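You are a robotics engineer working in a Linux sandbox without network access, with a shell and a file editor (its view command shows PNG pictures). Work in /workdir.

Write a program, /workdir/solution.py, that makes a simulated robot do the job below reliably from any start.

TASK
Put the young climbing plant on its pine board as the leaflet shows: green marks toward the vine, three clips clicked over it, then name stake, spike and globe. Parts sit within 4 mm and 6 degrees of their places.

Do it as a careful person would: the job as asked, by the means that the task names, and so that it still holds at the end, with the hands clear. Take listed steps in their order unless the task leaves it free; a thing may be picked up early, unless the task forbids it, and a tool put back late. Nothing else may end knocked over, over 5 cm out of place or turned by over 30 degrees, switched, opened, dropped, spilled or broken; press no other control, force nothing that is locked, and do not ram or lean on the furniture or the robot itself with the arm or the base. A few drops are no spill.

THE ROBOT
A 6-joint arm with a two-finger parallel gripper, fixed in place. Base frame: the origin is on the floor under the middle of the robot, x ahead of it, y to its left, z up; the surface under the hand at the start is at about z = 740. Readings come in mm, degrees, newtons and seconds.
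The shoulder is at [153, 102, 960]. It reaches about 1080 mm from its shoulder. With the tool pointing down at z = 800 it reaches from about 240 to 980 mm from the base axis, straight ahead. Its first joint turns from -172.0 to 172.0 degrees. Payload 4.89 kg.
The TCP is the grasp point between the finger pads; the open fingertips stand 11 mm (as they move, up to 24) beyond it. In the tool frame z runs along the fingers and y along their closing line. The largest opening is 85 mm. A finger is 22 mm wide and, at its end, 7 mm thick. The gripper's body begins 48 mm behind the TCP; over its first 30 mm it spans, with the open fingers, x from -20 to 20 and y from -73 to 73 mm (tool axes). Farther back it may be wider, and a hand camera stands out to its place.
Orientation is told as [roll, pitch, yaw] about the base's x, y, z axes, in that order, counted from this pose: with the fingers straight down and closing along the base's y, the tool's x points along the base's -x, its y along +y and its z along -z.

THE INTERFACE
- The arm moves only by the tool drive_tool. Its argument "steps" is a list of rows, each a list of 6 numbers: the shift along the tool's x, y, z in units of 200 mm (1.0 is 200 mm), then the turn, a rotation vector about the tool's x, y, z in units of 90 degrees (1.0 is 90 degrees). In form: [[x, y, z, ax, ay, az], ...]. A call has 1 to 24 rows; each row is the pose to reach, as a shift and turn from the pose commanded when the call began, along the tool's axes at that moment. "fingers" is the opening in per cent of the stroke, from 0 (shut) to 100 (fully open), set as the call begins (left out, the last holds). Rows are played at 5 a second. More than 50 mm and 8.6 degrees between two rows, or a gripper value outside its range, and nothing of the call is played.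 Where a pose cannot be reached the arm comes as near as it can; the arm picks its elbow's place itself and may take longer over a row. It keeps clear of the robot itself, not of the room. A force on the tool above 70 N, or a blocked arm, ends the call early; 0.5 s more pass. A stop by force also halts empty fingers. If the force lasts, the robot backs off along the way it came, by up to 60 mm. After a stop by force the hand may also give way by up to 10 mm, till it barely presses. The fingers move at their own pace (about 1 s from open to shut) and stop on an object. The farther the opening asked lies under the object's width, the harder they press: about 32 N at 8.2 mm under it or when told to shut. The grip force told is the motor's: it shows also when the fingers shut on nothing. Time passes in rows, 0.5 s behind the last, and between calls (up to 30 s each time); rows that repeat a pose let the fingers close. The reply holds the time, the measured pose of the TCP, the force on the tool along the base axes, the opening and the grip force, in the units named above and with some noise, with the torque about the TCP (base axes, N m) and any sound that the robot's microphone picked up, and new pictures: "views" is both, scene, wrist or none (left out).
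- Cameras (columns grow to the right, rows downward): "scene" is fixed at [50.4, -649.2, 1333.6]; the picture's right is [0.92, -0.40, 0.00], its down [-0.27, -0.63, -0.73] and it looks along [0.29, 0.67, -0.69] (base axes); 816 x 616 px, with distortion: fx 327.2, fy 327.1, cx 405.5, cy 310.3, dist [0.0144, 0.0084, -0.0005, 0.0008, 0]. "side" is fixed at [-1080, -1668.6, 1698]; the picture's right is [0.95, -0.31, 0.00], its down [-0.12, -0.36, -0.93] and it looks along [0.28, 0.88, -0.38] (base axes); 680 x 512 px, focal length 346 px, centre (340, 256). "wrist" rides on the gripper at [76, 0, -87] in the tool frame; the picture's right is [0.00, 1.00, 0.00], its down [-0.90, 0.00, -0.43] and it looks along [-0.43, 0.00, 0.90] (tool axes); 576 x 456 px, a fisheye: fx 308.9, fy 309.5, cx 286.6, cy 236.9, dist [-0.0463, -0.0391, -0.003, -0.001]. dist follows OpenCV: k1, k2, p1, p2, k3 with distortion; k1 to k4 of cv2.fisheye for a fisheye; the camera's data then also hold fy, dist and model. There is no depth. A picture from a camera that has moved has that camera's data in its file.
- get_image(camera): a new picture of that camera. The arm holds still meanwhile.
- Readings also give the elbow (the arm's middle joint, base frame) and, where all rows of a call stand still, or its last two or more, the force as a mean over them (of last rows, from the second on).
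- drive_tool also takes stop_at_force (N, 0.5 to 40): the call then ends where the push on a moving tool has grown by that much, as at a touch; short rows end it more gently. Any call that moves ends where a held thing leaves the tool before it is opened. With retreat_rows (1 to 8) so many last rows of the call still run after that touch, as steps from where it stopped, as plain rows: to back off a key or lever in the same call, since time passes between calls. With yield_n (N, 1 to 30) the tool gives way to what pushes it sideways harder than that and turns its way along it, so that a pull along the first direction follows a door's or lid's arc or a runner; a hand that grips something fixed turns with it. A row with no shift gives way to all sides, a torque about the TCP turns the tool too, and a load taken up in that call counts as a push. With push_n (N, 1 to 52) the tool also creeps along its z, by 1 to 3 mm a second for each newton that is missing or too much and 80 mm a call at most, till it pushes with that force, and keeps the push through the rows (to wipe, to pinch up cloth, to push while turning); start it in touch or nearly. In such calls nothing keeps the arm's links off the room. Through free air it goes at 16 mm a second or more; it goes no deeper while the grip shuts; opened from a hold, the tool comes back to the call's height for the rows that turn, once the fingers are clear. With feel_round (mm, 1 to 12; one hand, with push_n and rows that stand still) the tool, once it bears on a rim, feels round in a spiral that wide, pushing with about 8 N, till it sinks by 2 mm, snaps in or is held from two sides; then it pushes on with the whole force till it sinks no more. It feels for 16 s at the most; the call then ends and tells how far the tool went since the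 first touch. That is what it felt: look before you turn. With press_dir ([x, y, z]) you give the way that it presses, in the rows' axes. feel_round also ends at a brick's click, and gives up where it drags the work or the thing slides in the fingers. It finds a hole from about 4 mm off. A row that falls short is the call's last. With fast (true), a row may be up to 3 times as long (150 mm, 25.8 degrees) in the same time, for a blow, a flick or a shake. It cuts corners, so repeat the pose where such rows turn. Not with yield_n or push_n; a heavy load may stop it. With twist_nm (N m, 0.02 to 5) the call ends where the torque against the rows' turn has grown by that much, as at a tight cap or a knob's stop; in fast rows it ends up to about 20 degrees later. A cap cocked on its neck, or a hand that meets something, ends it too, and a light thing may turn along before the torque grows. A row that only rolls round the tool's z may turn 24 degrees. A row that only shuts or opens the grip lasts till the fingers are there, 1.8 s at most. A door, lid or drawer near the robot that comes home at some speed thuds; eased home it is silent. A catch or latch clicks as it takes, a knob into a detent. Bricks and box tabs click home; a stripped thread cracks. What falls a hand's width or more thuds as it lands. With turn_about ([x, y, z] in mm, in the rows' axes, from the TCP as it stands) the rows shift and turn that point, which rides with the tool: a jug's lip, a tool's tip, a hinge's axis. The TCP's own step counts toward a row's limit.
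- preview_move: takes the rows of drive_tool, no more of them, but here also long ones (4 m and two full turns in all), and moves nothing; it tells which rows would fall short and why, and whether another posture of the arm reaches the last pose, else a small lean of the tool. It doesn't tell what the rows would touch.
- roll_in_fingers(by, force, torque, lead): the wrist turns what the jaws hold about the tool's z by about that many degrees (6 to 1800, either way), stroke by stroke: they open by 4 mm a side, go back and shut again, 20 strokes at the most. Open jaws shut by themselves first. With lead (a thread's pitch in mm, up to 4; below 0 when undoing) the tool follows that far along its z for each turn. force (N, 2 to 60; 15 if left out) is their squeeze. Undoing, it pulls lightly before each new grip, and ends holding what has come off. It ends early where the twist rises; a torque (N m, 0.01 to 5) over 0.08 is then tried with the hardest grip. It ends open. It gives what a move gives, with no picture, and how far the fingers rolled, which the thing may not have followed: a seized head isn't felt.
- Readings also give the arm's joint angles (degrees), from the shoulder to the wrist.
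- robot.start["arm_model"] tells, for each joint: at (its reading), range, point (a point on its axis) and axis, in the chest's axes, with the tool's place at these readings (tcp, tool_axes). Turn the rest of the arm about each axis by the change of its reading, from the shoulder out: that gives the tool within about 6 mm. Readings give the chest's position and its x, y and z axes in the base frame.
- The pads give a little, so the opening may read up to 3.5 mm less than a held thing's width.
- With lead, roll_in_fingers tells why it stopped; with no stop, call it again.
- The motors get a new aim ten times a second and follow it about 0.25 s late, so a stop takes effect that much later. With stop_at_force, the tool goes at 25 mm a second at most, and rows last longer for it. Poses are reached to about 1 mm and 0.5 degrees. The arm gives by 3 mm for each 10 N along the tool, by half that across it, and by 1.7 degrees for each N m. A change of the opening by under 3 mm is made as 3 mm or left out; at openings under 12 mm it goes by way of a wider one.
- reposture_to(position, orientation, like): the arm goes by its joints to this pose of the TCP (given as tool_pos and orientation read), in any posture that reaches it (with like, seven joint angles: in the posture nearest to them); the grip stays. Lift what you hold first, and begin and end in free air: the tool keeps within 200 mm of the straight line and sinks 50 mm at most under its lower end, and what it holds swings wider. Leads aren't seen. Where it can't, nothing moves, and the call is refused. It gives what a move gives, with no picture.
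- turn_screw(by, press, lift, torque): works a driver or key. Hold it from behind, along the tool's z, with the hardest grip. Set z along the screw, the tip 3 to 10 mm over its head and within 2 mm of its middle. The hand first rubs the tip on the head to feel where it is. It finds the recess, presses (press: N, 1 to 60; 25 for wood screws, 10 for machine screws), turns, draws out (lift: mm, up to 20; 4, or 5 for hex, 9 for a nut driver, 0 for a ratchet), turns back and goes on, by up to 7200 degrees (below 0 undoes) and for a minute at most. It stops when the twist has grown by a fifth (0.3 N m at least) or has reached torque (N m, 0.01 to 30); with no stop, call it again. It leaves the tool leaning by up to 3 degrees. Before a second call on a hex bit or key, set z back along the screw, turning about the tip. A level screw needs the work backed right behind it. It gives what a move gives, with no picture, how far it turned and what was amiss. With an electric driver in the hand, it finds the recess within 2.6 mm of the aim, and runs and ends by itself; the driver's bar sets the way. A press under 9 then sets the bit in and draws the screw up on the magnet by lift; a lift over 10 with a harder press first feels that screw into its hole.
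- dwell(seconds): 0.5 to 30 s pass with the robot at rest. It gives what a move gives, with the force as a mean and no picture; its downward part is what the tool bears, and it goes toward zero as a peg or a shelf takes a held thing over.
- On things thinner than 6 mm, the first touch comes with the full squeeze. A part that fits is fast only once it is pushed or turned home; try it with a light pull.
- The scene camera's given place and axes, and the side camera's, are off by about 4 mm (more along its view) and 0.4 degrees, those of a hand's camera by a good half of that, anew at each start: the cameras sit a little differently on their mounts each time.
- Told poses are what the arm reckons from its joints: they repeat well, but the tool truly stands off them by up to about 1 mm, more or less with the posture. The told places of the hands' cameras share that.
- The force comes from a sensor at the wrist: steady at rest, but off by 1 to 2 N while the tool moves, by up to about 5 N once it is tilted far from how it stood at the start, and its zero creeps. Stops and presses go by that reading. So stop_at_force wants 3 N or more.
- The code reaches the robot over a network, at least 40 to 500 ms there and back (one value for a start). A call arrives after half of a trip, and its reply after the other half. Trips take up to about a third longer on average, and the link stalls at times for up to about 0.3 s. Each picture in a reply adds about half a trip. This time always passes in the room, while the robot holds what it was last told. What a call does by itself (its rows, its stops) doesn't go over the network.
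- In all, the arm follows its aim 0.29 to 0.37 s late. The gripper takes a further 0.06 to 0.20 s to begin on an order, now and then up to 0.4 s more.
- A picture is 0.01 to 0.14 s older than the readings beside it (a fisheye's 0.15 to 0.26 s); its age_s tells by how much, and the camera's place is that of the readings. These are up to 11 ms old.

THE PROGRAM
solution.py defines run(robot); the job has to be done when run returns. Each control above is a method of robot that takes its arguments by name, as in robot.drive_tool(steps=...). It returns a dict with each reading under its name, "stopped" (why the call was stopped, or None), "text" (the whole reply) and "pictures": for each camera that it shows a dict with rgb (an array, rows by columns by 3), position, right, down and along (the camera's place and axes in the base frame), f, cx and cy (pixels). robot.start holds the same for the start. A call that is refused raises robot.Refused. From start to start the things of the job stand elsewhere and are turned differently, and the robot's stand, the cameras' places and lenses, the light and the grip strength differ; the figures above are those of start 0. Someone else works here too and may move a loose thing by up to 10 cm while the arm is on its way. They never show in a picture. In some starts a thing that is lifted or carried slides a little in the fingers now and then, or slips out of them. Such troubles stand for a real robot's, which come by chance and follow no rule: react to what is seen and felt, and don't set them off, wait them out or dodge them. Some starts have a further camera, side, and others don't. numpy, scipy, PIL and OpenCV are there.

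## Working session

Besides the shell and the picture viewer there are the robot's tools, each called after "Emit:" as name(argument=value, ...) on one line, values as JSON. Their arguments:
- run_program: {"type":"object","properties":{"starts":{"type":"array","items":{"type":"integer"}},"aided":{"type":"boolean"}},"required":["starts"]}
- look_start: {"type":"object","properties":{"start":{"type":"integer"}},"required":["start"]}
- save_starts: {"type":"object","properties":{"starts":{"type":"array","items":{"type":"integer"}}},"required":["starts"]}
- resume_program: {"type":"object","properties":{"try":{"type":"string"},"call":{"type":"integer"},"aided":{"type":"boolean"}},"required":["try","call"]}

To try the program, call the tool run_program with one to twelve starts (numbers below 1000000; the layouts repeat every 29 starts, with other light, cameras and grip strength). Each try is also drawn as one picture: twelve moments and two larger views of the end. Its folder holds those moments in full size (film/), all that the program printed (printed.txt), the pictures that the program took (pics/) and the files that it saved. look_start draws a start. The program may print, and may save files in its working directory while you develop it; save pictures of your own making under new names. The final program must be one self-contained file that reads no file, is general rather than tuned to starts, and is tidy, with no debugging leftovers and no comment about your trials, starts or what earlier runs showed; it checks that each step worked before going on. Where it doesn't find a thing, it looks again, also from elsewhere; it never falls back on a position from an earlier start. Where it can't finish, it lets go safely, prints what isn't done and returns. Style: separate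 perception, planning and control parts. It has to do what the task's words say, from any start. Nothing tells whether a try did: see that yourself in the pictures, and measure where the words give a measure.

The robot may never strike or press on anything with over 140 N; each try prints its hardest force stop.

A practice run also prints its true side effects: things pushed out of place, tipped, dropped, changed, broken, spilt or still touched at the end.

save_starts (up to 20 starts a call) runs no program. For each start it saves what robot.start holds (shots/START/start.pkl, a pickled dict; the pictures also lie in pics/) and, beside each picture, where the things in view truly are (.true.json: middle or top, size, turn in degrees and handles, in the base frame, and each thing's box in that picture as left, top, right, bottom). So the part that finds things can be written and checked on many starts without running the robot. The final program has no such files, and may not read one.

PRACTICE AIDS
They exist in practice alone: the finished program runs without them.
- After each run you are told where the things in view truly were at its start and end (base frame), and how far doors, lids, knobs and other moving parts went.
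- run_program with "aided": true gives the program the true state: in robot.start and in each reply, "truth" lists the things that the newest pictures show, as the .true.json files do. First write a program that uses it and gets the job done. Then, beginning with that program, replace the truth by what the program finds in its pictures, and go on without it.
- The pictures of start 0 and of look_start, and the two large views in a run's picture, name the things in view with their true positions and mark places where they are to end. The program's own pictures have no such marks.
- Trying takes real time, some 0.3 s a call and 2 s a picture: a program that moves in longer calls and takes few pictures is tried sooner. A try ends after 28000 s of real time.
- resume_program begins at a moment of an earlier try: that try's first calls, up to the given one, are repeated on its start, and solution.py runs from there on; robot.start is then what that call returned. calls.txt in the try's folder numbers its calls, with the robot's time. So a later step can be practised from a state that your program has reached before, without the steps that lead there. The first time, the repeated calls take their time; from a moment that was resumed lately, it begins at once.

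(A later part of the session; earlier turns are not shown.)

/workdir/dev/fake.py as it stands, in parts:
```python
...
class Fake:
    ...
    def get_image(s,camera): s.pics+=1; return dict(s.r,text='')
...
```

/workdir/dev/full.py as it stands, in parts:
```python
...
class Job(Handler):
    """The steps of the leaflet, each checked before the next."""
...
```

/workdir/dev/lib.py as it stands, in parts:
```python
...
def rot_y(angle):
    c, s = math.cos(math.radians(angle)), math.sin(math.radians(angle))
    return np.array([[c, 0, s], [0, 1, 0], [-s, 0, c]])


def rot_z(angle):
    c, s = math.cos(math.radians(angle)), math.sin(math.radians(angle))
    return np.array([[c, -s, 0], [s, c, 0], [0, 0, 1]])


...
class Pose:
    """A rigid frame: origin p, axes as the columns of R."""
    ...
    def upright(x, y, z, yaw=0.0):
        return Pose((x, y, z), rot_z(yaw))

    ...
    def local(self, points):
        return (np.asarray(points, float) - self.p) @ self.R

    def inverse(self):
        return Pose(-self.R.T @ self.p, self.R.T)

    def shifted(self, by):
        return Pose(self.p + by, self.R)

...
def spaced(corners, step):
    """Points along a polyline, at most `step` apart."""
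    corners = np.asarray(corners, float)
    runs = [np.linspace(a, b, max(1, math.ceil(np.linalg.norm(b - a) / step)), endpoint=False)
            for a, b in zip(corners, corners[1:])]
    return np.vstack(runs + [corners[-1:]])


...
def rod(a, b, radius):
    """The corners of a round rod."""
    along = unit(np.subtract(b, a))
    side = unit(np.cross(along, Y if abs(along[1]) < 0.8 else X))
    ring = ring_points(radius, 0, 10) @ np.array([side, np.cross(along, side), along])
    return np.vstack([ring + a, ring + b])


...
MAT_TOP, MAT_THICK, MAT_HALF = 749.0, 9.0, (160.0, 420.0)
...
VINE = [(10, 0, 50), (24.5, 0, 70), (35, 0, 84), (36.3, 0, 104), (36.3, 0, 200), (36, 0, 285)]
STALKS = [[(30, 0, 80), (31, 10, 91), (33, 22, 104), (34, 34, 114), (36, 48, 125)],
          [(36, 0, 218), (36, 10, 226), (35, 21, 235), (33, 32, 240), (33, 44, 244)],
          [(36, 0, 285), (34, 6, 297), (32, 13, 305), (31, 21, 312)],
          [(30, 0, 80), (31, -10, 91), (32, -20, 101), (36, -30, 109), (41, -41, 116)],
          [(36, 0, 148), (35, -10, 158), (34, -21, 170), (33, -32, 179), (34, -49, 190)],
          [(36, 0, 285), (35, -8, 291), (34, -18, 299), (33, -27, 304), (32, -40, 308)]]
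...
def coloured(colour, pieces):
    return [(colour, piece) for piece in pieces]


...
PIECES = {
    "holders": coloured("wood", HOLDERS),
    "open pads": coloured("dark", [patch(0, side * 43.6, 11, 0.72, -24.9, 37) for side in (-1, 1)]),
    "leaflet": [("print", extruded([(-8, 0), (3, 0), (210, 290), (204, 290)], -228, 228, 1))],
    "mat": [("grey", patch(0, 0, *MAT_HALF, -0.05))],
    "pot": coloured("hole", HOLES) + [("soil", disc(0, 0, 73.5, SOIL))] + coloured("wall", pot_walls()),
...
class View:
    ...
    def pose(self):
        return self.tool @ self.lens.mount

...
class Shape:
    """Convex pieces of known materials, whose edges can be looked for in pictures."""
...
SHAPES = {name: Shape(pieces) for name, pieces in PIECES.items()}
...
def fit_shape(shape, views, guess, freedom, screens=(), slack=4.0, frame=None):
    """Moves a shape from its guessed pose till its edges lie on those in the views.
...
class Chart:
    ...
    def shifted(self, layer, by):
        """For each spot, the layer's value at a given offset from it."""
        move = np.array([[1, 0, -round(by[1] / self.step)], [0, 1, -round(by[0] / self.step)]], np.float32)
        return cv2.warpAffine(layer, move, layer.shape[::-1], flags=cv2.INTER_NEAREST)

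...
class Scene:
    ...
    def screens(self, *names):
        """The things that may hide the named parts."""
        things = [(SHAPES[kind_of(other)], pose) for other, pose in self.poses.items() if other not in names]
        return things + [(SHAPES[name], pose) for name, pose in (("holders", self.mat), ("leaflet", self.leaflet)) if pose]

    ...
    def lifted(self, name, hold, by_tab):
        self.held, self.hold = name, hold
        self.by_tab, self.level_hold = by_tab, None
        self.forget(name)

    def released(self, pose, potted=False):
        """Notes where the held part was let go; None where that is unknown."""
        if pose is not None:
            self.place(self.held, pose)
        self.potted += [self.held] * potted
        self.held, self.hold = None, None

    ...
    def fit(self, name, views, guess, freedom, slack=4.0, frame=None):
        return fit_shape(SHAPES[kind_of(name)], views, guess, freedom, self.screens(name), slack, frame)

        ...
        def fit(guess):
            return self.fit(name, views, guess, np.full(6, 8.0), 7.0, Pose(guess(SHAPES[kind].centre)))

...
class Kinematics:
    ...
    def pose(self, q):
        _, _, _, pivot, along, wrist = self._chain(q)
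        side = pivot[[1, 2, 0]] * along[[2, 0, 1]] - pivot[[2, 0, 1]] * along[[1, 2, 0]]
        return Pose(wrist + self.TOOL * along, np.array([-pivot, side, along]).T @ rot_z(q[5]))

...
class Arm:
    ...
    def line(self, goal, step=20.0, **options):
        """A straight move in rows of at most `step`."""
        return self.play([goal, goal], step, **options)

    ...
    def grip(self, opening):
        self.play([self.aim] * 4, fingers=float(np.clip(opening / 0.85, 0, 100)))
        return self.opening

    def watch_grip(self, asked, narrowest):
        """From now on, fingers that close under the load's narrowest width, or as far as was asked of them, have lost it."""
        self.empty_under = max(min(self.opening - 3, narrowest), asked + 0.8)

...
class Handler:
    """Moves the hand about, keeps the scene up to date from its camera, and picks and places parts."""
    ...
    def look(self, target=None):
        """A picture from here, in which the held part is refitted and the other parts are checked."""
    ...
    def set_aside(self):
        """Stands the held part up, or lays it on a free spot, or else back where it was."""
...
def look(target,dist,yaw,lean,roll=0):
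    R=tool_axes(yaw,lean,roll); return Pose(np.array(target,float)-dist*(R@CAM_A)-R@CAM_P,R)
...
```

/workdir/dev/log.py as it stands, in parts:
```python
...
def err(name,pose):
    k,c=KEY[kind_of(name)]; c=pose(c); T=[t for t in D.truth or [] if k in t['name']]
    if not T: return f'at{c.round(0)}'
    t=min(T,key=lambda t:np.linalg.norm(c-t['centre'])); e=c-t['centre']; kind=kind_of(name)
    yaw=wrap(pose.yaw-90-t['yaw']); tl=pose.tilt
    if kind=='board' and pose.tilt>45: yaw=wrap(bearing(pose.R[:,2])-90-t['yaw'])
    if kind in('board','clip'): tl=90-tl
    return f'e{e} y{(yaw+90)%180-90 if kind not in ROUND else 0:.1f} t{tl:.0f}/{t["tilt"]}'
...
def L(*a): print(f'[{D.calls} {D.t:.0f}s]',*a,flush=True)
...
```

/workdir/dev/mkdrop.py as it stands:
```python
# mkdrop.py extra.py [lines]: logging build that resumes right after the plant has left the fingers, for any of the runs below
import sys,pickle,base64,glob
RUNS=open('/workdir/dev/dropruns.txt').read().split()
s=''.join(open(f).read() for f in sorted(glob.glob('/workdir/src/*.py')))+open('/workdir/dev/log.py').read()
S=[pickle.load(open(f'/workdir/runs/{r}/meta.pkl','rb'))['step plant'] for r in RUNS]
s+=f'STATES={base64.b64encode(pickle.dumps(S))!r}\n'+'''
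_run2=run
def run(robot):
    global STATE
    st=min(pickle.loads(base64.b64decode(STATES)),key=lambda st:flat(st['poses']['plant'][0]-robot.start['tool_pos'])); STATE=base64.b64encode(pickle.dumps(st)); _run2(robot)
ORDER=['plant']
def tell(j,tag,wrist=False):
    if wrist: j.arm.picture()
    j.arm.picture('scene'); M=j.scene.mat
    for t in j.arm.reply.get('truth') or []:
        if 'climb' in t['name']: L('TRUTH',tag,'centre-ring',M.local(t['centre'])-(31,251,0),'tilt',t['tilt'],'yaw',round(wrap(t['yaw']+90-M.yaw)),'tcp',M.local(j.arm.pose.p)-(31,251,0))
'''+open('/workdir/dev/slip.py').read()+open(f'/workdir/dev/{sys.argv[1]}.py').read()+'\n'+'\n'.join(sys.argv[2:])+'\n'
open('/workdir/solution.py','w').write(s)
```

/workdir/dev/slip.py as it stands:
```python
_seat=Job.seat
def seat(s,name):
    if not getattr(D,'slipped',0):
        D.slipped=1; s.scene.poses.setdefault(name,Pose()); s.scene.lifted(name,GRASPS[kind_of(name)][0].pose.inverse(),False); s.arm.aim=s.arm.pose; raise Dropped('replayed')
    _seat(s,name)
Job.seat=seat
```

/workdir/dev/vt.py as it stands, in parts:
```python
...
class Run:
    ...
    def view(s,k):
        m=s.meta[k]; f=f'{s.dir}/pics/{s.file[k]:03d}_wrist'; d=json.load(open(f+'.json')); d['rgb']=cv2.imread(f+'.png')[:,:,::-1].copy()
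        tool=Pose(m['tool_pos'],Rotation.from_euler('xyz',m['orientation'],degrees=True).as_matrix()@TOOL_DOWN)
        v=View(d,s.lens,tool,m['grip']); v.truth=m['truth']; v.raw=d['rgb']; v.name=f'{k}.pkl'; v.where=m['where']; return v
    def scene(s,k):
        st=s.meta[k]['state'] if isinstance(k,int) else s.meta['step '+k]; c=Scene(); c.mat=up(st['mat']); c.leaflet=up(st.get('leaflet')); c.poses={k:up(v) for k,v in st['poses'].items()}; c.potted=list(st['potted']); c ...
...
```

View /workdir/v/a.png

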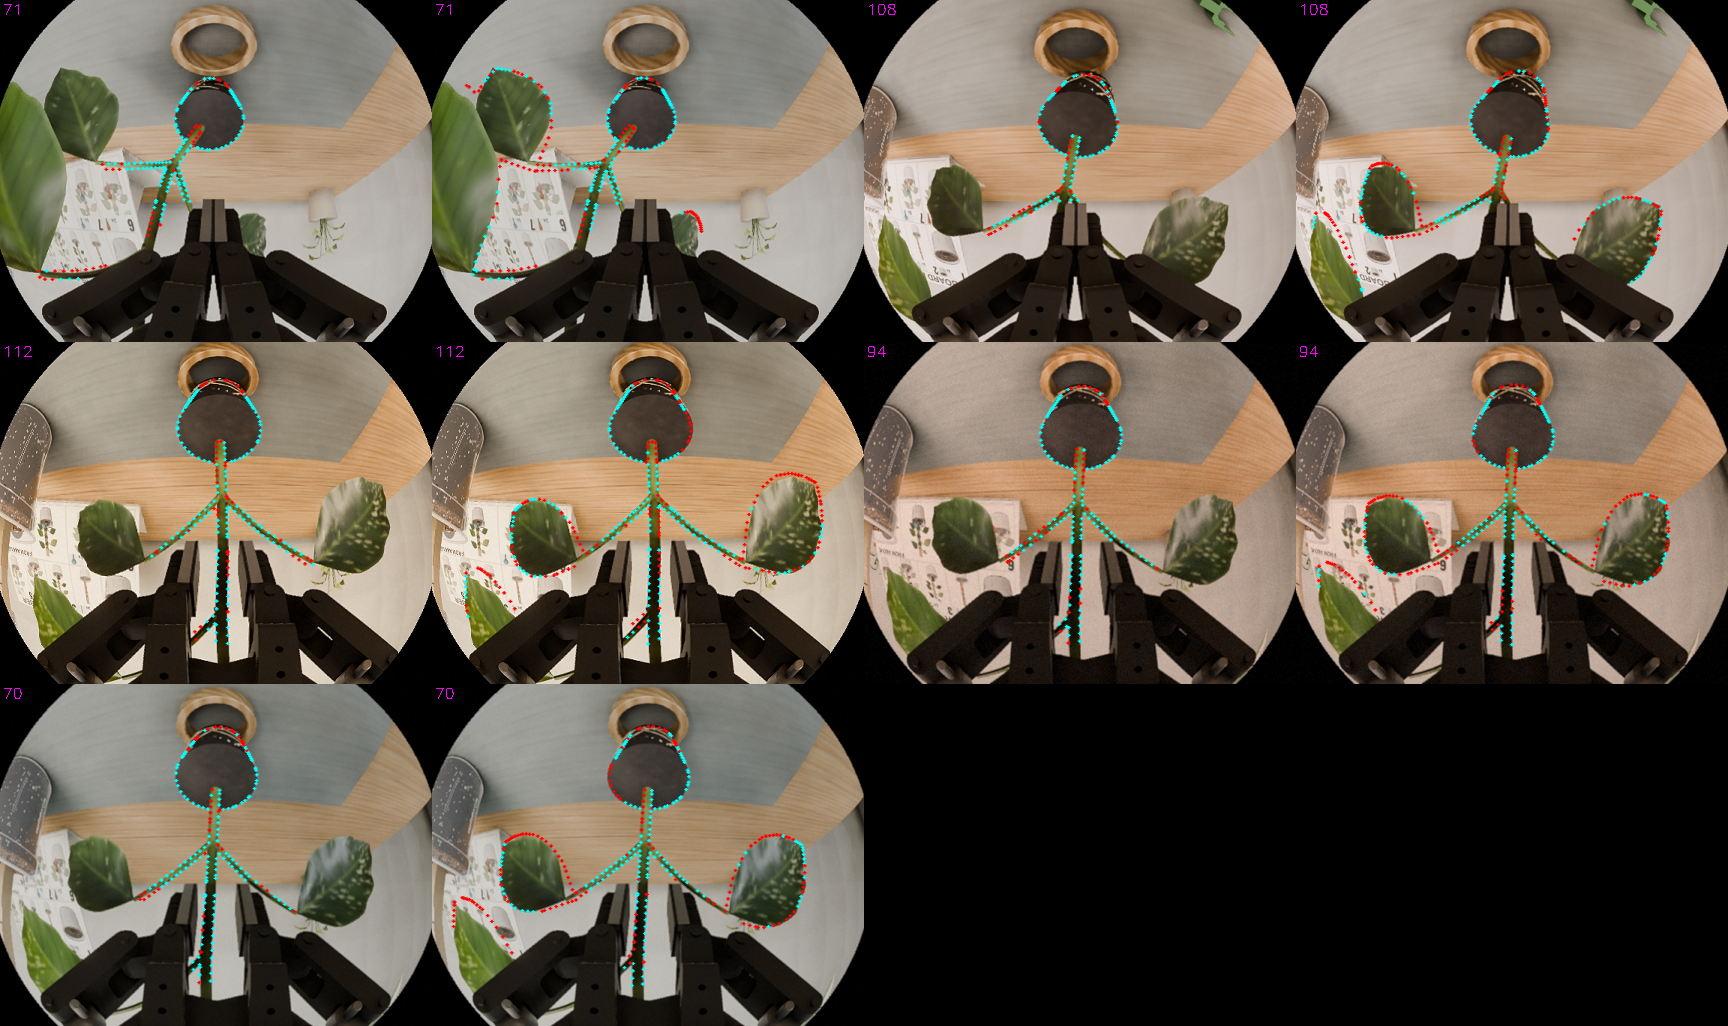

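```bash
cd /workdir && cat > dev/d2.py <<'P'
SHAPES["leafy plant"] = Shape([("green" if m == "leaf" else m, c) for m, c in PIECES["plant"]]
                              + coloured("green", [rod(a, b, 1.6) for s in STALKS for a, b in zip(s, s[1:])]))
HAND_BACK = np.array([-54.0, 0.0, -82.0])
def fit_loose_plant(sc, view, guesses):
    fr = np.array([15, 15, 10, 12, 12, 15.])
    best = max((sc.fit("plant", [view], g, fr, 14.0, Pose(g((10, 0, 60)))) for g in guesses), key=lambda s: s.share * min(s.count, 70))
    if best.count < 30 or best.share < 0.55:
        L('LOOSE NO', best.share, best.count); return None
    s = best
    for slack in (9.0, 4.0):
        s = fit_shape(SHAPES["leafy plant"], [view], s.pose, fr, sc.screens(), slack, Pose(s.pose((10, 0, 60))))
    P = view.tool.inverse() @ s.pose
    L('LOOSE', round(best.share, 2), round(s.share, 2), err('plant', s.pose), P([(36, 0, 104), (36, 0, 148), (36, 0, 218)]).round(0).tolist())
    return s.pose
def swung(tool, turn):
    return tool @ Pose(HAND_BACK, turn) @ Pose(-HAND_BACK)
def catching_pose(tool, plant):
    pads = np.array([0, 0, 11]) - HAND_BACK
    vine = tool.local(plant(spaced(VINE[2:], 2.0))) - HAND_BACK
    vine = vine[vine[:, 2] > 0]
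    target = vine[np.argmin(np.abs(np.linalg.norm(vine, axis=1) - np.linalg.norm(pads)))]
    return swung(tool, Rotation.align_vectors([target], [pads])[0].as_matrix())
def ducked(tool, plant):
    vine = plant(spaced(VINE[1:], 4.0))
    for a in range(0, 25, 3):
        low = swung(tool, rot_y(a)); x, y, z = low.local(vine).T
        if np.all(x[(z > -45) & (z < 27)] < -17): break
    L('duck', a)
    return low
def catch(j, last):
    arm, sc = j.arm, j.scene
    guesses = [Pose.upright(*last.p[:2], MAT_TOP + 14, last.yaw) @ Pose((fw, 0, 0), rot_y(-20) @ rot_z(yaw)) for fw in (20, 45) for yaw in (0, -25, 25)]
    plant = fit_loose_plant(sc, j.look(), guesses)
    if plant is None: return False
    for _ in range(3):
        goal = catching_pose(arm.aim, plant)
        off = arm.aim.local(goal((0, 0, 11))) - (0, 0, 11); L('off', off)
        if abs(off[1]) > arm.opening / 2 - 4:
            arm.line(ducked(arm.aim, plant), 6)
            arm.line(ducked(goal, plant), 6, fingers=40 / .85)
        elif abs(off[0]) < 4 and abs(off[1]) < 5: break
        else:
            arm.line(goal, 6)
        plant = fit_loose_plant(sc, j.look(), [plant] + [plant @ Pose(R=r) for r in (rot_z(20), rot_z(-20), rot_y(-8))])
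        if plant is None: return False
    arm.line(catching_pose(arm.aim, plant), 6)
    w = arm.grip(0); L('closed', w)
    if not 3.5 < w < 14: return False
    p = arm.pose((0, 0, 11)); d = plant.R[:, 2]; d2 = d - (d @ arm.pose.R[:, 1]) * arm.pose.R[:, 1]
    al = Pose(p, Rotation.align_vectors([d2], [d])[0].as_matrix()) @ Pose(-p) @ plant
    plant = fit_loose_plant(sc, j.look(), [plant, al] + [al @ Pose((36, 0, 0), r) @ Pose((-36, 0, 0)) for r in (rot_z(20), rot_z(-20))])
    if plant is None: return False
    arm.watch_grip(0, 3.1); sc.poses['plant'] = plant
    sc.lifted("plant", arm.pose.inverse() @ plant, False); j.origin = plant
    arm.line(arm.aim.shifted(45 * Z), 8); j.look()
    j.set_aside()
    return True
def gc(j):
    last = j.arm.pose @ j.scene.hold; j.scene.released(None)
    if WAIT: j.robot.dwell(seconds=WAIT) if hasattr(j,'robot') else j.arm.robot.dwell(seconds=WAIT)
    L('CATCH', catch(j, last)); tell(j, 'after', True)
    if STOP: raise SystemExit
Job.get_clear_of_dropped = gc
_r3 = run
def run(robot):
    try: _r3(robot)
    except SystemExit: pass
WAIT=0; STOP=1
P
python3 dev/mkdrop.py d2
```

```text
(no output)
```

Emit:
resume_program(try="034_start1", call=81, aided=true)

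```text
start 1: the program ran to its end; ended at 198 s after 6 calls; force stops 0; side effects: cl plant is still touched; picture: runs/070_start1/film.png
truly, at the start (base frame, mm): filled nursery pot middle [784.0, 34.0, 811.0], turned 38.0 degrees; notched pine board middle [480.0, 125.0, 767.0], turned 44.0 degrees; young climbing plant middle [559.0, 256.0, 918.0], turned -46.0 degrees; white name stake middle [883.0, -265.0, 797.0], turned -46.0 degrees; clay watering spike middle [833.0, -85.0, 788.0], turned -22.0 degrees; blue watering globe middle [978.0, -77.0, 797.0], turned -19.0 degrees; green vine clip middle [619.0, -83.0, 756.0], turned -108.0 degrees; green vine clip middle [889.0, -312.0, 756.0], turned 103.0 degrees; green vine clip middle [879.0, -123.0, 756.0], turned -48.0 degrees; staking kit board middle [705.0, 50.0, 761.0], turned -46.0 degrees
truly, at the end (base frame, mm): filled nursery pot middle [785.0, 36.0, 811.0], turned 11.0 degrees; notched pine board middle [779.0, 65.0, 979.0], turned 10.0 degrees; young climbing plant middle [566.0, 186.0, 888.0], turned -103.0 degrees; white name stake middle [883.0, -265.0, 797.0], turned -46.0 degrees; clay watering spike middle [833.0, -85.0, 788.0], turned -22.0 degrees; blue watering globe middle [978.0, -77.0, 797.0], turned -19.0 degrees; green vine clip middle [619.0, -83.0, 756.0], turned -108.0 degrees; green vine clip middle [889.0, -312.0, 756.0], turned 103.0 degrees; green vine clip middle [879.0, -123.0, 756.0], turned -48.0 degrees; staking kit board middle [705.0, 50.0, 761.0], turned -46.0 degrees
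[70 0s] ===== plant cpu 4
plant: replayed
[71 0s] LOOSE 0.85 0.59 e[-1.3  4.7 -0.2] y-2.9 t30/30 [[3.0, -33.0, 44.0], [-9.0, -33.0, 2.0], [-27.0, -34.0, -66.0]]
[71 0s] off [ -7.  -33.2  -2.1]
[71 0s] duck 9
[72 194s] duck 12
[74 196s] LOOSE NO 0.5251870517667971 95
[74 196s] CATCH False
[76 196s] SCENE [([566.0, 186.0, 888.0], 42)]
[76 196s] TRUTH after centre-ring [-35.2 -55.4 139. ] tilt 42 yaw -57 tcp [ -9.2 -29.5 145.8]
```

Emit:
resume_program(try="040_start7", call=118, aided=true)

```text
start 7: the program ran to its end; ended at 264 s after 12 calls; force stops 0; side effects: none; picture: runs/071_start7/film.png
truly, at the start (base frame, mm): filled nursery pot middle [740.0, -162.0, 811.0], turned -19.0 degrees; notched pine board middle [578.0, 91.0, 767.0], turned 0.0 degrees; young climbing plant middle [727.0, 130.0, 918.0], turned -90.0 degrees; white name stake middle [593.0, -470.0, 797.0], turned -90.0 degrees; clay watering spike middle [579.0, -165.0, 788.0], turned 159.0 degrees; blue watering globe middle [688.0, -514.0, 797.0], turned 46.0 degrees; green vine clip middle [599.0, -530.0, 756.0], turned 22.0 degrees; green vine clip middle [621.0, -386.0, 756.0], turned -77.0 degrees; green vine clip middle [579.0, -336.0, 756.0], turned -170.0 degrees; staking kit board middle [687.0, -120.0, 761.0], turned -90.0 degrees
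truly, at the end (base frame, mm): filled nursery pot middle [739.0, -162.0, 811.0], turned -14.0 degrees; notched pine board middle [748.0, -137.0, 979.0], turned -14.0 degrees; young climbing plant middle [763.0, -21.0, 881.0], turned 174.0 degrees; white name stake middle [592.0, -470.0, 797.0], turned -90.0 degrees; clay watering spike middle [579.0, -165.0, 788.0], turned 159.0 degrees; blue watering globe middle [688.0, -514.0, 797.0], turned 46.0 degrees; green vine clip middle [599.0, -530.0, 756.0], turned 22.0 degrees; green vine clip middle [620.0, -321.0, 756.0], turned -117.0 degrees; staking kit board middle [687.0, -120.0, 761.0], turned -90.0 degrees; trellis kit board middle [885.0, -110.0, 583.0], turned -90.0 degrees
[107 0s] ===== plant cpu 4
plant: replayed
[108 0s] LOOSE 0.72 0.52 e[ 3.3 -3.6 -0.9] y-1.1 t24/25 [[-9.0, -13.0, 28.0], [-26.0, -20.0, -12.0], [-53.0, -33.0, -76.0]]
[108 0s] off [-13.9 -14.8   5.7]
[108 0s] duck 6
[109 252s] duck 12
[110 254s]  move line<catch<gc F [ 1.4  1.1 -1.2] w 40.0 g 0.1 p [718.1, 116.4, 894.2] 
[111 254s] LOOSE 0.86 0.6 e[-0.3 -2.6 -3.2] y-3.3 t26/24 [[-13.0, -7.0, 33.0], [-25.0, -18.0, -8.0], [-43.0, -35.0, -73.0]]
[111 254s] off [-17.4 -11.2   7.5]
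[113 256s] LOOSE 0.79 0.55 e[ 0.3 -1.7 -2.3] y-4.4 t25/24 [[3.0, -1.0, 35.0], [-17.0, -21.0, 1.0], [-48.0, -53.0, -53.0]]
[113 256s] off [ -9.4 -12.5   4.1]
[115 258s] LOOSE 0.78 0.53 e[-0.4 -1.2 -3.2] y-5.2 t33/32 [[4.0, 23.0, 64.0], [-12.0, 2.0, 29.0], [-35.0, -32.0, -27.0]]
[117 264s]  move grip<catch<gc F [ 2.2  1.3 -2.1] w 0.0 g 24.0 p [755.8, 91.8, 914.9] 
[117 264s] closed 0.0
[117 264s] CATCH False
[119 264s] SCENE [([763.0, -21.0, 881.0], 43)]
[119 264s] TRUTH after centre-ring [  47.6 -149.9  132. ] tilt 43 yaw -95 tcp [ 39.4 -37.2 165.9]
```

Emit:
resume_program(try="058_start0", call=121, aided=true)

```text
start 0: the program ran to its end; ended at 287 s after 21 calls; force stops 0; side effects: cl plant is still touched; picture: runs/072_start0/film.png
truly, at the start (base frame, mm): filled nursery pot middle [581.0, -280.0, 811.0], turned -91.0 degrees; notched pine board middle [431.0, -66.0, 767.0], turned -1.0 degrees; young climbing plant middle [580.0, -30.0, 918.0], turned -91.0 degrees; white name stake middle [435.0, -627.0, 797.0], turned -91.0 degrees; clay watering spike middle [668.0, -480.0, 788.0], turned 149.0 degrees; blue watering globe middle [529.0, -553.0, 797.0], turned -31.0 degrees; green vine clip middle [478.0, -397.0, 756.0], turned -158.0 degrees; green vine clip middle [482.0, -483.0, 756.0], turned -44.0 degrees; green vine clip middle [366.0, -449.0, 754.0], turned -92.0 degrees; staking kit board middle [536.0, -279.0, 761.0], turned -91.0 degrees; staking leaflet middle [905.0, -414.0, 873.0], turned -104.0 degrees
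truly, at the end (base frame, mm): filled nursery pot middle [582.0, -281.0, 811.0], turned -33.0 degrees; notched pine board middle [599.0, -256.0, 979.0], turned -33.0 degrees; young climbing plant middle [554.0, -25.0, 964.0], turned -91.0 degrees; white name stake middle [435.0, -627.0, 797.0], turned -91.0 degrees; clay watering spike middle [668.0, -480.0, 788.0], turned 149.0 degrees; blue watering globe middle [529.0, -553.0, 797.0], turned -31.0 degrees; green vine clip middle [441.0, -353.0, 756.0], turned -129.0 degrees; green vine clip middle [482.0, -483.0, 756.0], turned -44.0 degrees; green vine clip middle [366.0, -449.0, 754.0], turned -92.0 degrees; staking kit board middle [536.0, -279.0, 761.0], turned -91.0 degrees
[111 0s] ===== plant cpu 5
plant: replayed
[112 0s] LOOSE 0.79 0.5 e[-1.  -2.1 -1. ] y2.0 t17/16 [[8.0, 2.0, 33.0], [-13.0, 1.0, -6.0], [-46.0, 0.0, -68.0]]
[112 0s] off [-3.3  1.7  1.8]
[113 262s]  move line<catch<gc F [-0.7 -3.6 -2.4] w 22.1 g 0.1 p [582.0, -29.7, 906.8] 
[114 264s]  move grip<catch<gc F [-0.6 -3.6 -2.4] w 6.0 g 31.0 p [582.0, -29.6, 906.8] 
[114 264s] closed 6.0
[115 264s] LOOSE 0.7 0.49 e[ 0.1 -0.9 -0.5] y1.0 t17/16 [[11.0, 0.0, 31.0], [-11.0, 1.0, -6.0], [-47.0, 2.0, -66.0]]
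[117 267s] weigh plant 0.79/120 e[-0.6 -1.8  1. ] y1.9 t16/16 d [-1.7 -0.1  2.4  0.2  0.4  0.8] catch<gc
[119 269s] weigh plant 0.7/107 e[-0.9 -1.5  2. ] y1.2 t0/1 d [-1.7 -0.1  2.4  0.2  0.4  0.8] insert<set_aside
[123 274s] weigh plant 0.66/97 e[-1.4 -1.3  0.9] y1.2 t0/1 d [-1.7 -0.1  2.4  0.2  0.4  0.8] insert<set_aside
[127 280s]  move line<insert<set_aside F [-0.4 -2.3 -2. ] w 6.0 g 30.4 p [603.2, -32.0, 906.1] 
[128 283s]  move line<insert<set_aside F [ 0.2 -2.2 -0.1] w 6.0 g 30.5 p [603.4, -32.2, 885.0] stopped in row 8: the force on the tool changed by as much as was aske
[129 285s]  move grip<release<insert F [ 0.  -2.7 -1.1] w 17.9 g 0.0 p [603.4, -32.2, 885.0] 
[130 287s] CATCH True
[132 287s] SCENE [([554.0, -25.0, 964.0], 4)]
[132 287s] TRUTH after centre-ring [-19.7   4.6 215. ] tilt 4 yaw 0 tcp [ -2.2   1.  188.9]
```

```bash
cd /workdir && for r in 070 071 072; do cut -c1-200 runs/$r*/printed.txt | grep -v '^ *$'; done
```

```text
[70 0s] ===== plant cpu 4
plant: replayed
[71 0s] LOOSE 0.85 0.59 e[-1.3  4.7 -0.2] y-2.9 t30/30 [[3.0, -33.0, 44.0], [-9.0, -33.0, 2.0], [-27.0, -34.0, -66.0]]
[71 0s] off [ -7.  -33.2  -2.1]
[71 0s] duck 9
[72 194s] duck 12
[74 196s] LOOSE NO 0.5251870517667971 95
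[74 196s] CATCH False
[76 196s] SCENE [([566.0, 186.0, 888.0], 42)]
[76 196s] TRUTH after centre-ring [-35.2 -55.4 139. ] tilt 42 yaw -57 tcp [ -9.2 -29.5 145.8]
[107 0s] ===== plant cpu 4
plant: replayed
[108 0s] LOOSE 0.72 0.52 e[ 3.3 -3.6 -0.9] y-1.1 t24/25 [[-9.0, -13.0, 28.0], [-26.0, -20.0, -12.0], [-53.0, -33.0, -76.0]]
[108 0s] off [-13.9 -14.8   5.7]
[108 0s] duck 6
[109 252s] duck 12
[110 254s]  move line<catch<gc F [ 1.4  1.1 -1.2] w 40.0 g 0.1 p [718.1, 116.4, 894.2] 
[111 254s] LOOSE 0.86 0.6 e[-0.3 -2.6 -3.2] y-3.3 t26/24 [[-13.0, -7.0, 33.0], [-25.0, -18.0, -8.0], [-43.0, -35.0, -73.0]]
[111 254s] off [-17.4 -11.2   7.5]
[113 256s] LOOSE 0.79 0.55 e[ 0.3 -1.7 -2.3] y-4.4 t25/24 [[3.0, -1.0, 35.0], [-17.0, -21.0, 1.0], [-48.0, -53.0, -53.0]]
[113 256s] off [ -9.4 -12.5   4.1]
[115 258s] LOOSE 0.78 0.53 e[-0.4 -1.2 -3.2] y-5.2 t33/32 [[4.0, 23.0, 64.0], [-12.0, 2.0, 29.0], [-35.0, -32.0, -27.0]]
[117 264s]  move grip<catch<gc F [ 2.2  1.3 -2.1] w 0.0 g 24.0 p [755.8, 91.8, 914.9] 
[117 264s] closed 0.0
[117 264s] CATCH False
[119 264s] SCENE [([763.0, -21.0, 881.0], 43)]
[119 264s] TRUTH after centre-ring [  47.6 -149.9  132. ] tilt 43 yaw -95 tcp [ 39.4 -37.2 165.9]
[111 0s] ===== plant cpu 5
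plant: replayed
[112 0s] LOOSE 0.79 0.5 e[-1.  -2.1 -1. ] y2.0 t17/16 [[8.0, 2.0, 33.0], [-13.0, 1.0, -6.0], [-46.0, 0.0, -68.0]]
[112 0s] off [-3.3  1.7  1.8]
[113 262s]  move line<catch<gc F [-0.7 -3.6 -2.4] w 22.1 g 0.1 p [582.0, -29.7, 906.8] 
[114 264s]  move grip<catch<gc F [-0.6 -3.6 -2.4] w 6.0 g 31.0 p [582.0, -29.6, 906.8] 
[114 264s] closed 6.0
[115 264s] LOOSE 0.7 0.49 e[ 0.1 -0.9 -0.5] y1.0 t17/16 [[11.0, 0.0, 31.0], [-11.0, 1.0, -6.0], [-47.0, 2.0, -66.0]]
[117 267s] weigh plant 0.79/120 e[-0.6 -1.8  1. ] y1.9 t16/16 d [-1.7 -0.1  2.4  0.2  0.4  0.8] catch<gc
[119 269s] weigh plant 0.7/107 e[-0.9 -1.5  2. ] y1.2 t0/1 d [-1.7 -0.1  2.4  0.2  0.4  0.8] insert<set_aside
[123 274s] weigh plant 0.66/97 e[-1.4 -1.3  0.9] y1.2 t0/1 d [-1.7 -0.1  2.4  0.2  0.4  0.8] insert<set_aside
[127 280s]  move line<insert<set_aside F [-0.4 -2.3 -2. ] w 6.0 g 30.4 p [603.2, -32.0, 906.1] 
[128 283s]  move line<insert<set_aside F [ 0.2 -2.2 -0.1] w 6.0 g 30.5 p [603.4, -32.2, 885.0] stopped in row 8: the force on the tool changed by as much as was aske
[129 285s]  move grip<release<insert F [ 0.  -2.7 -1.1] w 17.9 g 0.0 p [603.4, -32.2, 885.0] 
[130 287s] CATCH True
[132 287s] SCENE [([554.0, -25.0, 964.0], 4)]
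[132 287s] TRUTH after centre-ring [-19.7   4.6 215. ] tilt 4 yaw 0 tcp [ -2.2   1.  188.9]
```

```bash
cd /workdir && python3 - <<'P'
import cv2,numpy as np,glob
fs=sorted(glob.glob('runs/070*/pics/*_wrist.png'))[-3:]+sorted(glob.glob('runs/071*/pics/*_wrist.png'))[-5:]
ims=[cv2.resize(cv2.imread(f),None,fx=.75,fy=.75) for f in fs]; print(fs)
cv2.imwrite('v/a.png',np.vstack([np.hstack(ims[:4]),np.hstack(ims[4:8])]))
P
```

```text
['runs/070_start1/pics/105_wrist.png', 'runs/070_start1/pics/108_wrist.png', 'runs/070_start1/pics/109_wrist.png', 'runs/071_start7/pics/148_wrist.png', 'runs/071_start7/pics/151_wrist.png', 'runs/071_start7/pics/153_wrist.png', 'runs/071_start7/pics/155_wrist.png', 'runs/071_start7/pics/159_wrist.png']
```

View /workdir/v/a.png

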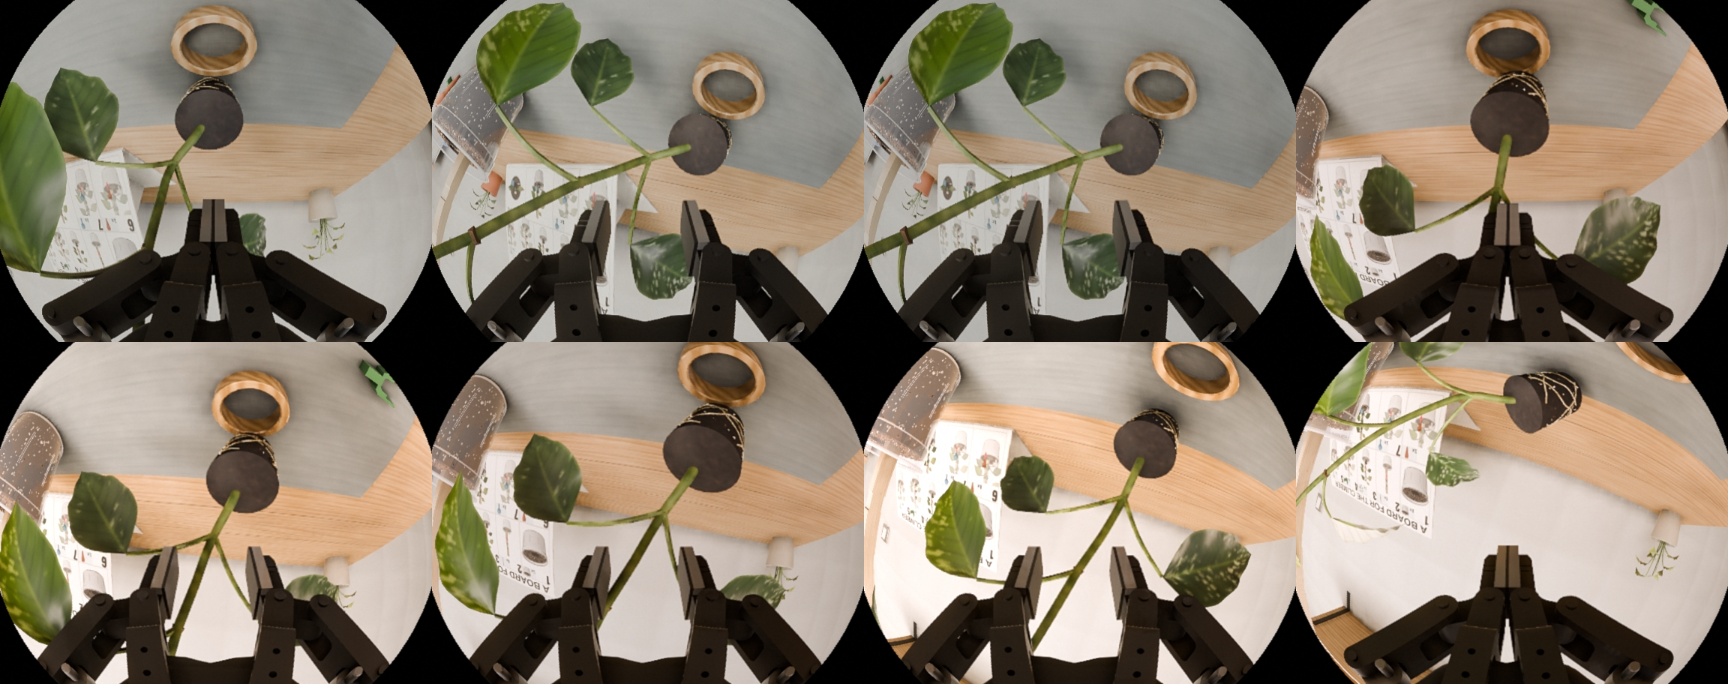

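```bash
cd /workdir && sed -n 79,84p runs/034_start1/calls.txt | cut -c1-200; sed -n 116,120p runs/040_start7/calls.txt | cut -c1-200; cat > solution.py <<'P'
def run(robot):
    print(robot.start['text'][:900])
    for k in range(4):
        r=robot.get_image(camera='wrist'); print(r.get('time_s'),[(t['centre'],t['tilt'],t['yaw']) for t in r['truth'] if 'climb' in t['name']])
        robot.dwell(seconds=[0.5,2,10,0.5][k])
P
```

```text
79 187.3 s drive_tool
80 189.3 s drive_tool
81 191.3 s drive_tool
82 193.3 s drive_tool
83 196.7 s drive_tool
84 198.7 s drive_tool
116 245.3 s drive_tool
117 247.3 s drive_tool
118 249.4 s drive_tool
119 255.1 s drive_tool
120 258.3 s drive_tool
```

Emit:
resume_program(try="034_start1", call=81, aided=true)

```text
start 1: the program ran to its end; ended at 208 s after 8 calls; force stops 0; side effects: cl plant is still touched; picture: runs/073_start1/film.png
truly, at the start (base frame, mm): filled nursery pot middle [784.0, 34.0, 811.0], turned 38.0 degrees; notched pine board middle [480.0, 125.0, 767.0], turned 44.0 degrees; young climbing plant middle [559.0, 256.0, 918.0], turned -46.0 degrees; white name stake middle [883.0, -265.0, 797.0], turned -46.0 degrees; clay watering spike middle [833.0, -85.0, 788.0], turned -22.0 degrees; blue watering globe middle [978.0, -77.0, 797.0], turned -19.0 degrees; green vine clip middle [619.0, -83.0, 756.0], turned -108.0 degrees; green vine clip middle [889.0, -312.0, 756.0], turned 103.0 degrees; green vine clip middle [879.0, -123.0, 756.0], turned -48.0 degrees; staking kit board middle [705.0, 50.0, 761.0], turned -46.0 degrees
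truly, at the end (base frame, mm): filled nursery pot middle [785.0, 36.0, 811.0], turned 11.0 degrees; notched pine board middle [779.0, 65.0, 979.0], turned 10.0 degrees; young climbing plant middle [559.0, 221.0, 904.0], turned -91.0 degrees; white name stake middle [883.0, -265.0, 797.0], turned -46.0 degrees; clay watering spike middle [833.0, -85.0, 788.0], turned -22.0 degrees; blue watering globe middle [978.0, -77.0, 797.0], turned -19.0 degrees; green vine clip middle [619.0, -83.0, 756.0], turned -108.0 degrees; green vine clip middle [889.0, -312.0, 756.0], turned 103.0 degrees; green vine clip middle [879.0, -123.0, 756.0], turned -48.0 degrees; staking kit board middle [705.0, 50.0, 761.0], turned -46.0 degrees
time_s: 191.3
tool_pos: [558.9, 255.5, 892.0]
orientation: [0.3, -45.2, 43.5]
force: [-0.5, -1.4, -0.1]
moment: [0.24, -0.12, 0.04]
grip_width: 0.0
grasp_force: 31.4
joint angles: [0.4, 18.8, 0.0, 137.4, 192.3, 60.8, -33.5]
elbow: [196.9, 8.3, 1362.1]
joints allow a turn about the tool's z of: [200.0, -140.0]
chest position: [0.0, -0.0, 959.9]
chest axes: [[1.0, 0.0, 0.0], [0.0, 1.0, 0.0], [0.0, 0.0, 1.0]]
stopped in row 7: the held thing left the tool; the commanded pose is now the measured one
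None [([555.0, 230.0, 907.0], 30, -99.0)]
None [([559.0, 221.0, 904.0], 32, -91.0)]
None [([559.0, 221.0, 904.0], 32, -91.0)]
None [([559.0, 221.0, 904.0], 32, -91.0)]
```

Emit:
resume_program(try="040_start7", call=118, aided=true)

```text
start 7: the program ran to its end; ended at 265 s after 8 calls; force stops 0; side effects: cl plant is still touched; picture: runs/074_start7/film.png
truly, at the start (base frame, mm): filled nursery pot middle [740.0, -162.0, 811.0], turned -19.0 degrees; notched pine board middle [578.0, 91.0, 767.0], turned 0.0 degrees; young climbing plant middle [727.0, 130.0, 918.0], turned -90.0 degrees; white name stake middle [593.0, -470.0, 797.0], turned -90.0 degrees; clay watering spike middle [579.0, -165.0, 788.0], turned 159.0 degrees; blue watering globe middle [688.0, -514.0, 797.0], turned 46.0 degrees; green vine clip middle [599.0, -530.0, 756.0], turned 22.0 degrees; green vine clip middle [621.0, -386.0, 756.0], turned -77.0 degrees; green vine clip middle [579.0, -336.0, 756.0], turned -170.0 degrees; staking kit board middle [687.0, -120.0, 761.0], turned -90.0 degrees
truly, at the end (base frame, mm): filled nursery pot middle [739.0, -162.0, 811.0], turned -14.0 degrees; notched pine board middle [746.0, -133.0, 979.0], turned -14.0 degrees; young climbing plant middle [682.0, 72.0, 886.0], turned -139.0 degrees; white name stake middle [592.0, -470.0, 797.0], turned -90.0 degrees; clay watering spike middle [579.0, -165.0, 788.0], turned 159.0 degrees; blue watering globe middle [688.0, -514.0, 797.0], turned 46.0 degrees; green vine clip middle [599.0, -530.0, 756.0], turned 22.0 degrees; green vine clip middle [656.0, 234.0, 756.0], turned -10.0 degrees; green vine clip middle [620.0, -321.0, 756.0], turned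 -117.0 degrees; staking kit board middle [687.0, -120.0, 761.0], turned -90.0 degrees; label middle [779.0, 280.0, 500.0], turned -90.0 degrees; trellis kit board middle [885.0, -110.0, 583.0], turned -90.0 degrees
time_s: 249.4
tool_pos: [725.8, 129.1, 898.3]
orientation: [0.3, -45.1, -1.1]
force: [1.9, 0.4, -1.5]
moment: [-0.04, -0.02, -0.04]
grip_width: 0.0
grasp_force: 24.5
joint angles: [-0.3, 29.9, 0.0, 117.4, 192.4, 90.3, 0.5]
elbow: [272.1, 6.0, 1328.1]
joints allow a turn about the tool's z of: [170.0, -170.0]
chest position: [-0.2, -0.0, 960.0]
chest axes: [[1.0, 0.0, 0.0], [0.0, 1.0, 0.0], [0.0, 0.0, 1.0]]
stopped in row 8: the held thing left the tool; the commanded pose is now the measured one
None [([707.0, 119.0, 910.0], 28, -131.0)]
None [([682.0, 73.0, 886.0], 44, -139.0)]
None [([682.0, 73.0, 886.0], 44, -139.0)]
None [([682.0, 72.0, 886.0], 44, -139.0)]
```

```bash
cd /workdir; cat > dev/d3.py <<'P'
_w=Handler.withdraw
def wd(j):
    tell(j,'before',True); _w(j); tell(j,'withdrawn')
Handler.withdraw=wd
P
python3 dev/mkdrop.py d3
```

```text
(no output)
```

Emit:
resume_program(try="034_start1", call=81, aided=true)

```text
start 1: the program ran to its end; ended at 404 s after 85 calls; force stops 0; side effects: none; picture: runs/075_start1/film.png
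truly, at the start (base frame, mm): filled nursery pot middle [784.0, 34.0, 811.0], turned 38.0 degrees; notched pine board middle [480.0, 125.0, 767.0], turned 44.0 degrees; young climbing plant middle [559.0, 256.0, 918.0], turned -46.0 degrees; white name stake middle [883.0, -265.0, 797.0], turned -46.0 degrees; clay watering spike middle [833.0, -85.0, 788.0], turned -22.0 degrees; blue watering globe middle [978.0, -77.0, 797.0], turned -19.0 degrees; green vine clip middle [619.0, -83.0, 756.0], turned -108.0 degrees; green vine clip middle [889.0, -312.0, 756.0], turned 103.0 degrees; green vine clip middle [879.0, -123.0, 756.0], turned -48.0 degrees; staking kit board middle [705.0, 50.0, 761.0], turned -46.0 degrees
truly, at the end (base frame, mm): filled nursery pot middle [785.0, 36.0, 811.0], turned 11.0 degrees; notched pine board middle [779.0, 65.0, 979.0], turned 10.0 degrees; young climbing plant middle [787.0, 28.0, 980.0], turned 13.0 degrees; white name stake middle [883.0, -265.0, 797.0], turned -46.0 degrees; clay watering spike middle [833.0, -85.0, 788.0], turned -22.0 degrees; blue watering globe middle [978.0, -77.0, 797.0], turned -19.0 degrees; green vine clip middle [619.0, -83.0, 756.0], turned -108.0 degrees; green vine clip middle [889.0, -312.0, 756.0], turned 103.0 degrees; green vine clip middle [879.0, -123.0, 756.0], turned -48.0 degrees
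.98/190 e[-0.2  0.5  0.9] y0.7 t0/0 sight_seat<insert
[150 392s]  move line<insert<seat F [-0.9 -0.5 -0.7] w 5.9 g 38.7 p [786.1, 26.6, 913.2] 
[151 394s]  move line<insert<seat F [-2.7  0.1  0.7] w 5.9 g 38.6 p [786.3, 27.8, 898.6] stopped in row 6: the force on the tool changed by as much as was aske
[152 396s]  move grip<release<insert F [-2.6 -0.1  0.6] w 19.9 g 0.0 p [786.3, 27.8, 898.6] 
[154 398s] track pot ok 0.88/202 e[-0.1  0.7  0.6] y0.7 t0/0 sits<seat
[154 398s] track plant ok 0.7/93 e[ 0.2 -0.3  0.9] y-1.2 t0/0 sits<seat
[154 398s] SITS plant True [1.8 0.2]
[155 404s] END cpu 65
```

Emit:
resume_program(try="040_start7", call=118, aided=true)

```text
start 7: the program ran to its end; ended at 1449 s after 531 calls; force stops 0; side effects: none; picture: runs/076_start7/film.png
truly, at the start (base frame, mm): filled nursery pot middle [740.0, -162.0, 811.0], turned -19.0 degrees; notched pine board middle [578.0, 91.0, 767.0], turned 0.0 degrees; young climbing plant middle [727.0, 130.0, 918.0], turned -90.0 degrees; white name stake middle [593.0, -470.0, 797.0], turned -90.0 degrees; clay watering spike middle [579.0, -165.0, 788.0], turned 159.0 degrees; blue watering globe middle [688.0, -514.0, 797.0], turned 46.0 degrees; green vine clip middle [599.0, -530.0, 756.0], turned 22.0 degrees; green vine clip middle [621.0, -386.0, 756.0], turned -77.0 degrees; green vine clip middle [579.0, -336.0, 756.0], turned -170.0 degrees; staking kit board middle [687.0, -120.0, 761.0], turned -90.0 degrees
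truly, at the end (base frame, mm): filled nursery pot middle [739.0, -163.0, 811.0], turned -14.0 degrees; notched pine board middle [746.0, -134.0, 979.0], turned -14.0 degrees; young climbing plant middle [822.0, 9.0, 781.0], turned -120.0 degrees; white name stake middle [591.0, -470.0, 797.0], turned -90.0 degrees; clay watering spike middle [727.0, -310.0, 788.0], turned 71.0 degrees; blue watering globe middle [688.0, -514.0, 797.0], turned 46.0 degrees; green vine clip middle [599.0, -530.0, 756.0], turned 22.0 degrees; green vine clip middle [651.0, -414.0, 756.0], turned -122.0 degrees; green vine clip middle [620.0, -321.0, 756.0], turned -117.0 degrees
truly, parts that move: mailer left front ear turns from 90 (shut) to 0 (open) degrees: -0 at the start, -0 to -0 on the way, -0 at the end; mailer left inner wall turns from 90 (shut) to 0 (open) degrees: 0 at the start, 0 to 0 on the way, 0 at the end; mailer right front ear turns from 90 (shut) to 0 (open) degrees: -0 at the start, -0 to -0 on the way, -0 at the end; mailer right inner wall turns from 90 (shut) to 0 (open) degrees: 0 at the start, 0 to 0 on the way, 0 at the end; mailer right outer wall turns from 90 (shut) to 0 (open) degrees: -0 at the start, -0 to -0 on the way, -0 at the end
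ove grip<get_clear_of_dropped<recover F [ 2.9  1.1 -1.6] w 37.4 g 0.0 p [711.6, -310.3, 873.6] 
[631 1423s] track plant ok 0.74/177 e[-1.2 -2.9 -2. ] y-56.1 t89/89 look_closely<locate
[632 1425s]  move travel<look_at<look_round F [ 1.9  1.4 -0.9] w 85.0 g 0.1 p [645.8, -48.3, 947.6] 
[637 1432s] track plant ok 0.71/164 e[-0.  -1.5 -3.5] y-72.6 t89/89 locate<take
[637 1432s] find plant NO 0.21/148  refind<locate
[637 1432s] FALLEN plant NO 0.71/164  refind<locate
plant: the plant cannot be grasped where it is
Not done: plant, clip 1, clip 2, clip 3, stake, spike, globe
[638 1449s] END cpu 354
```

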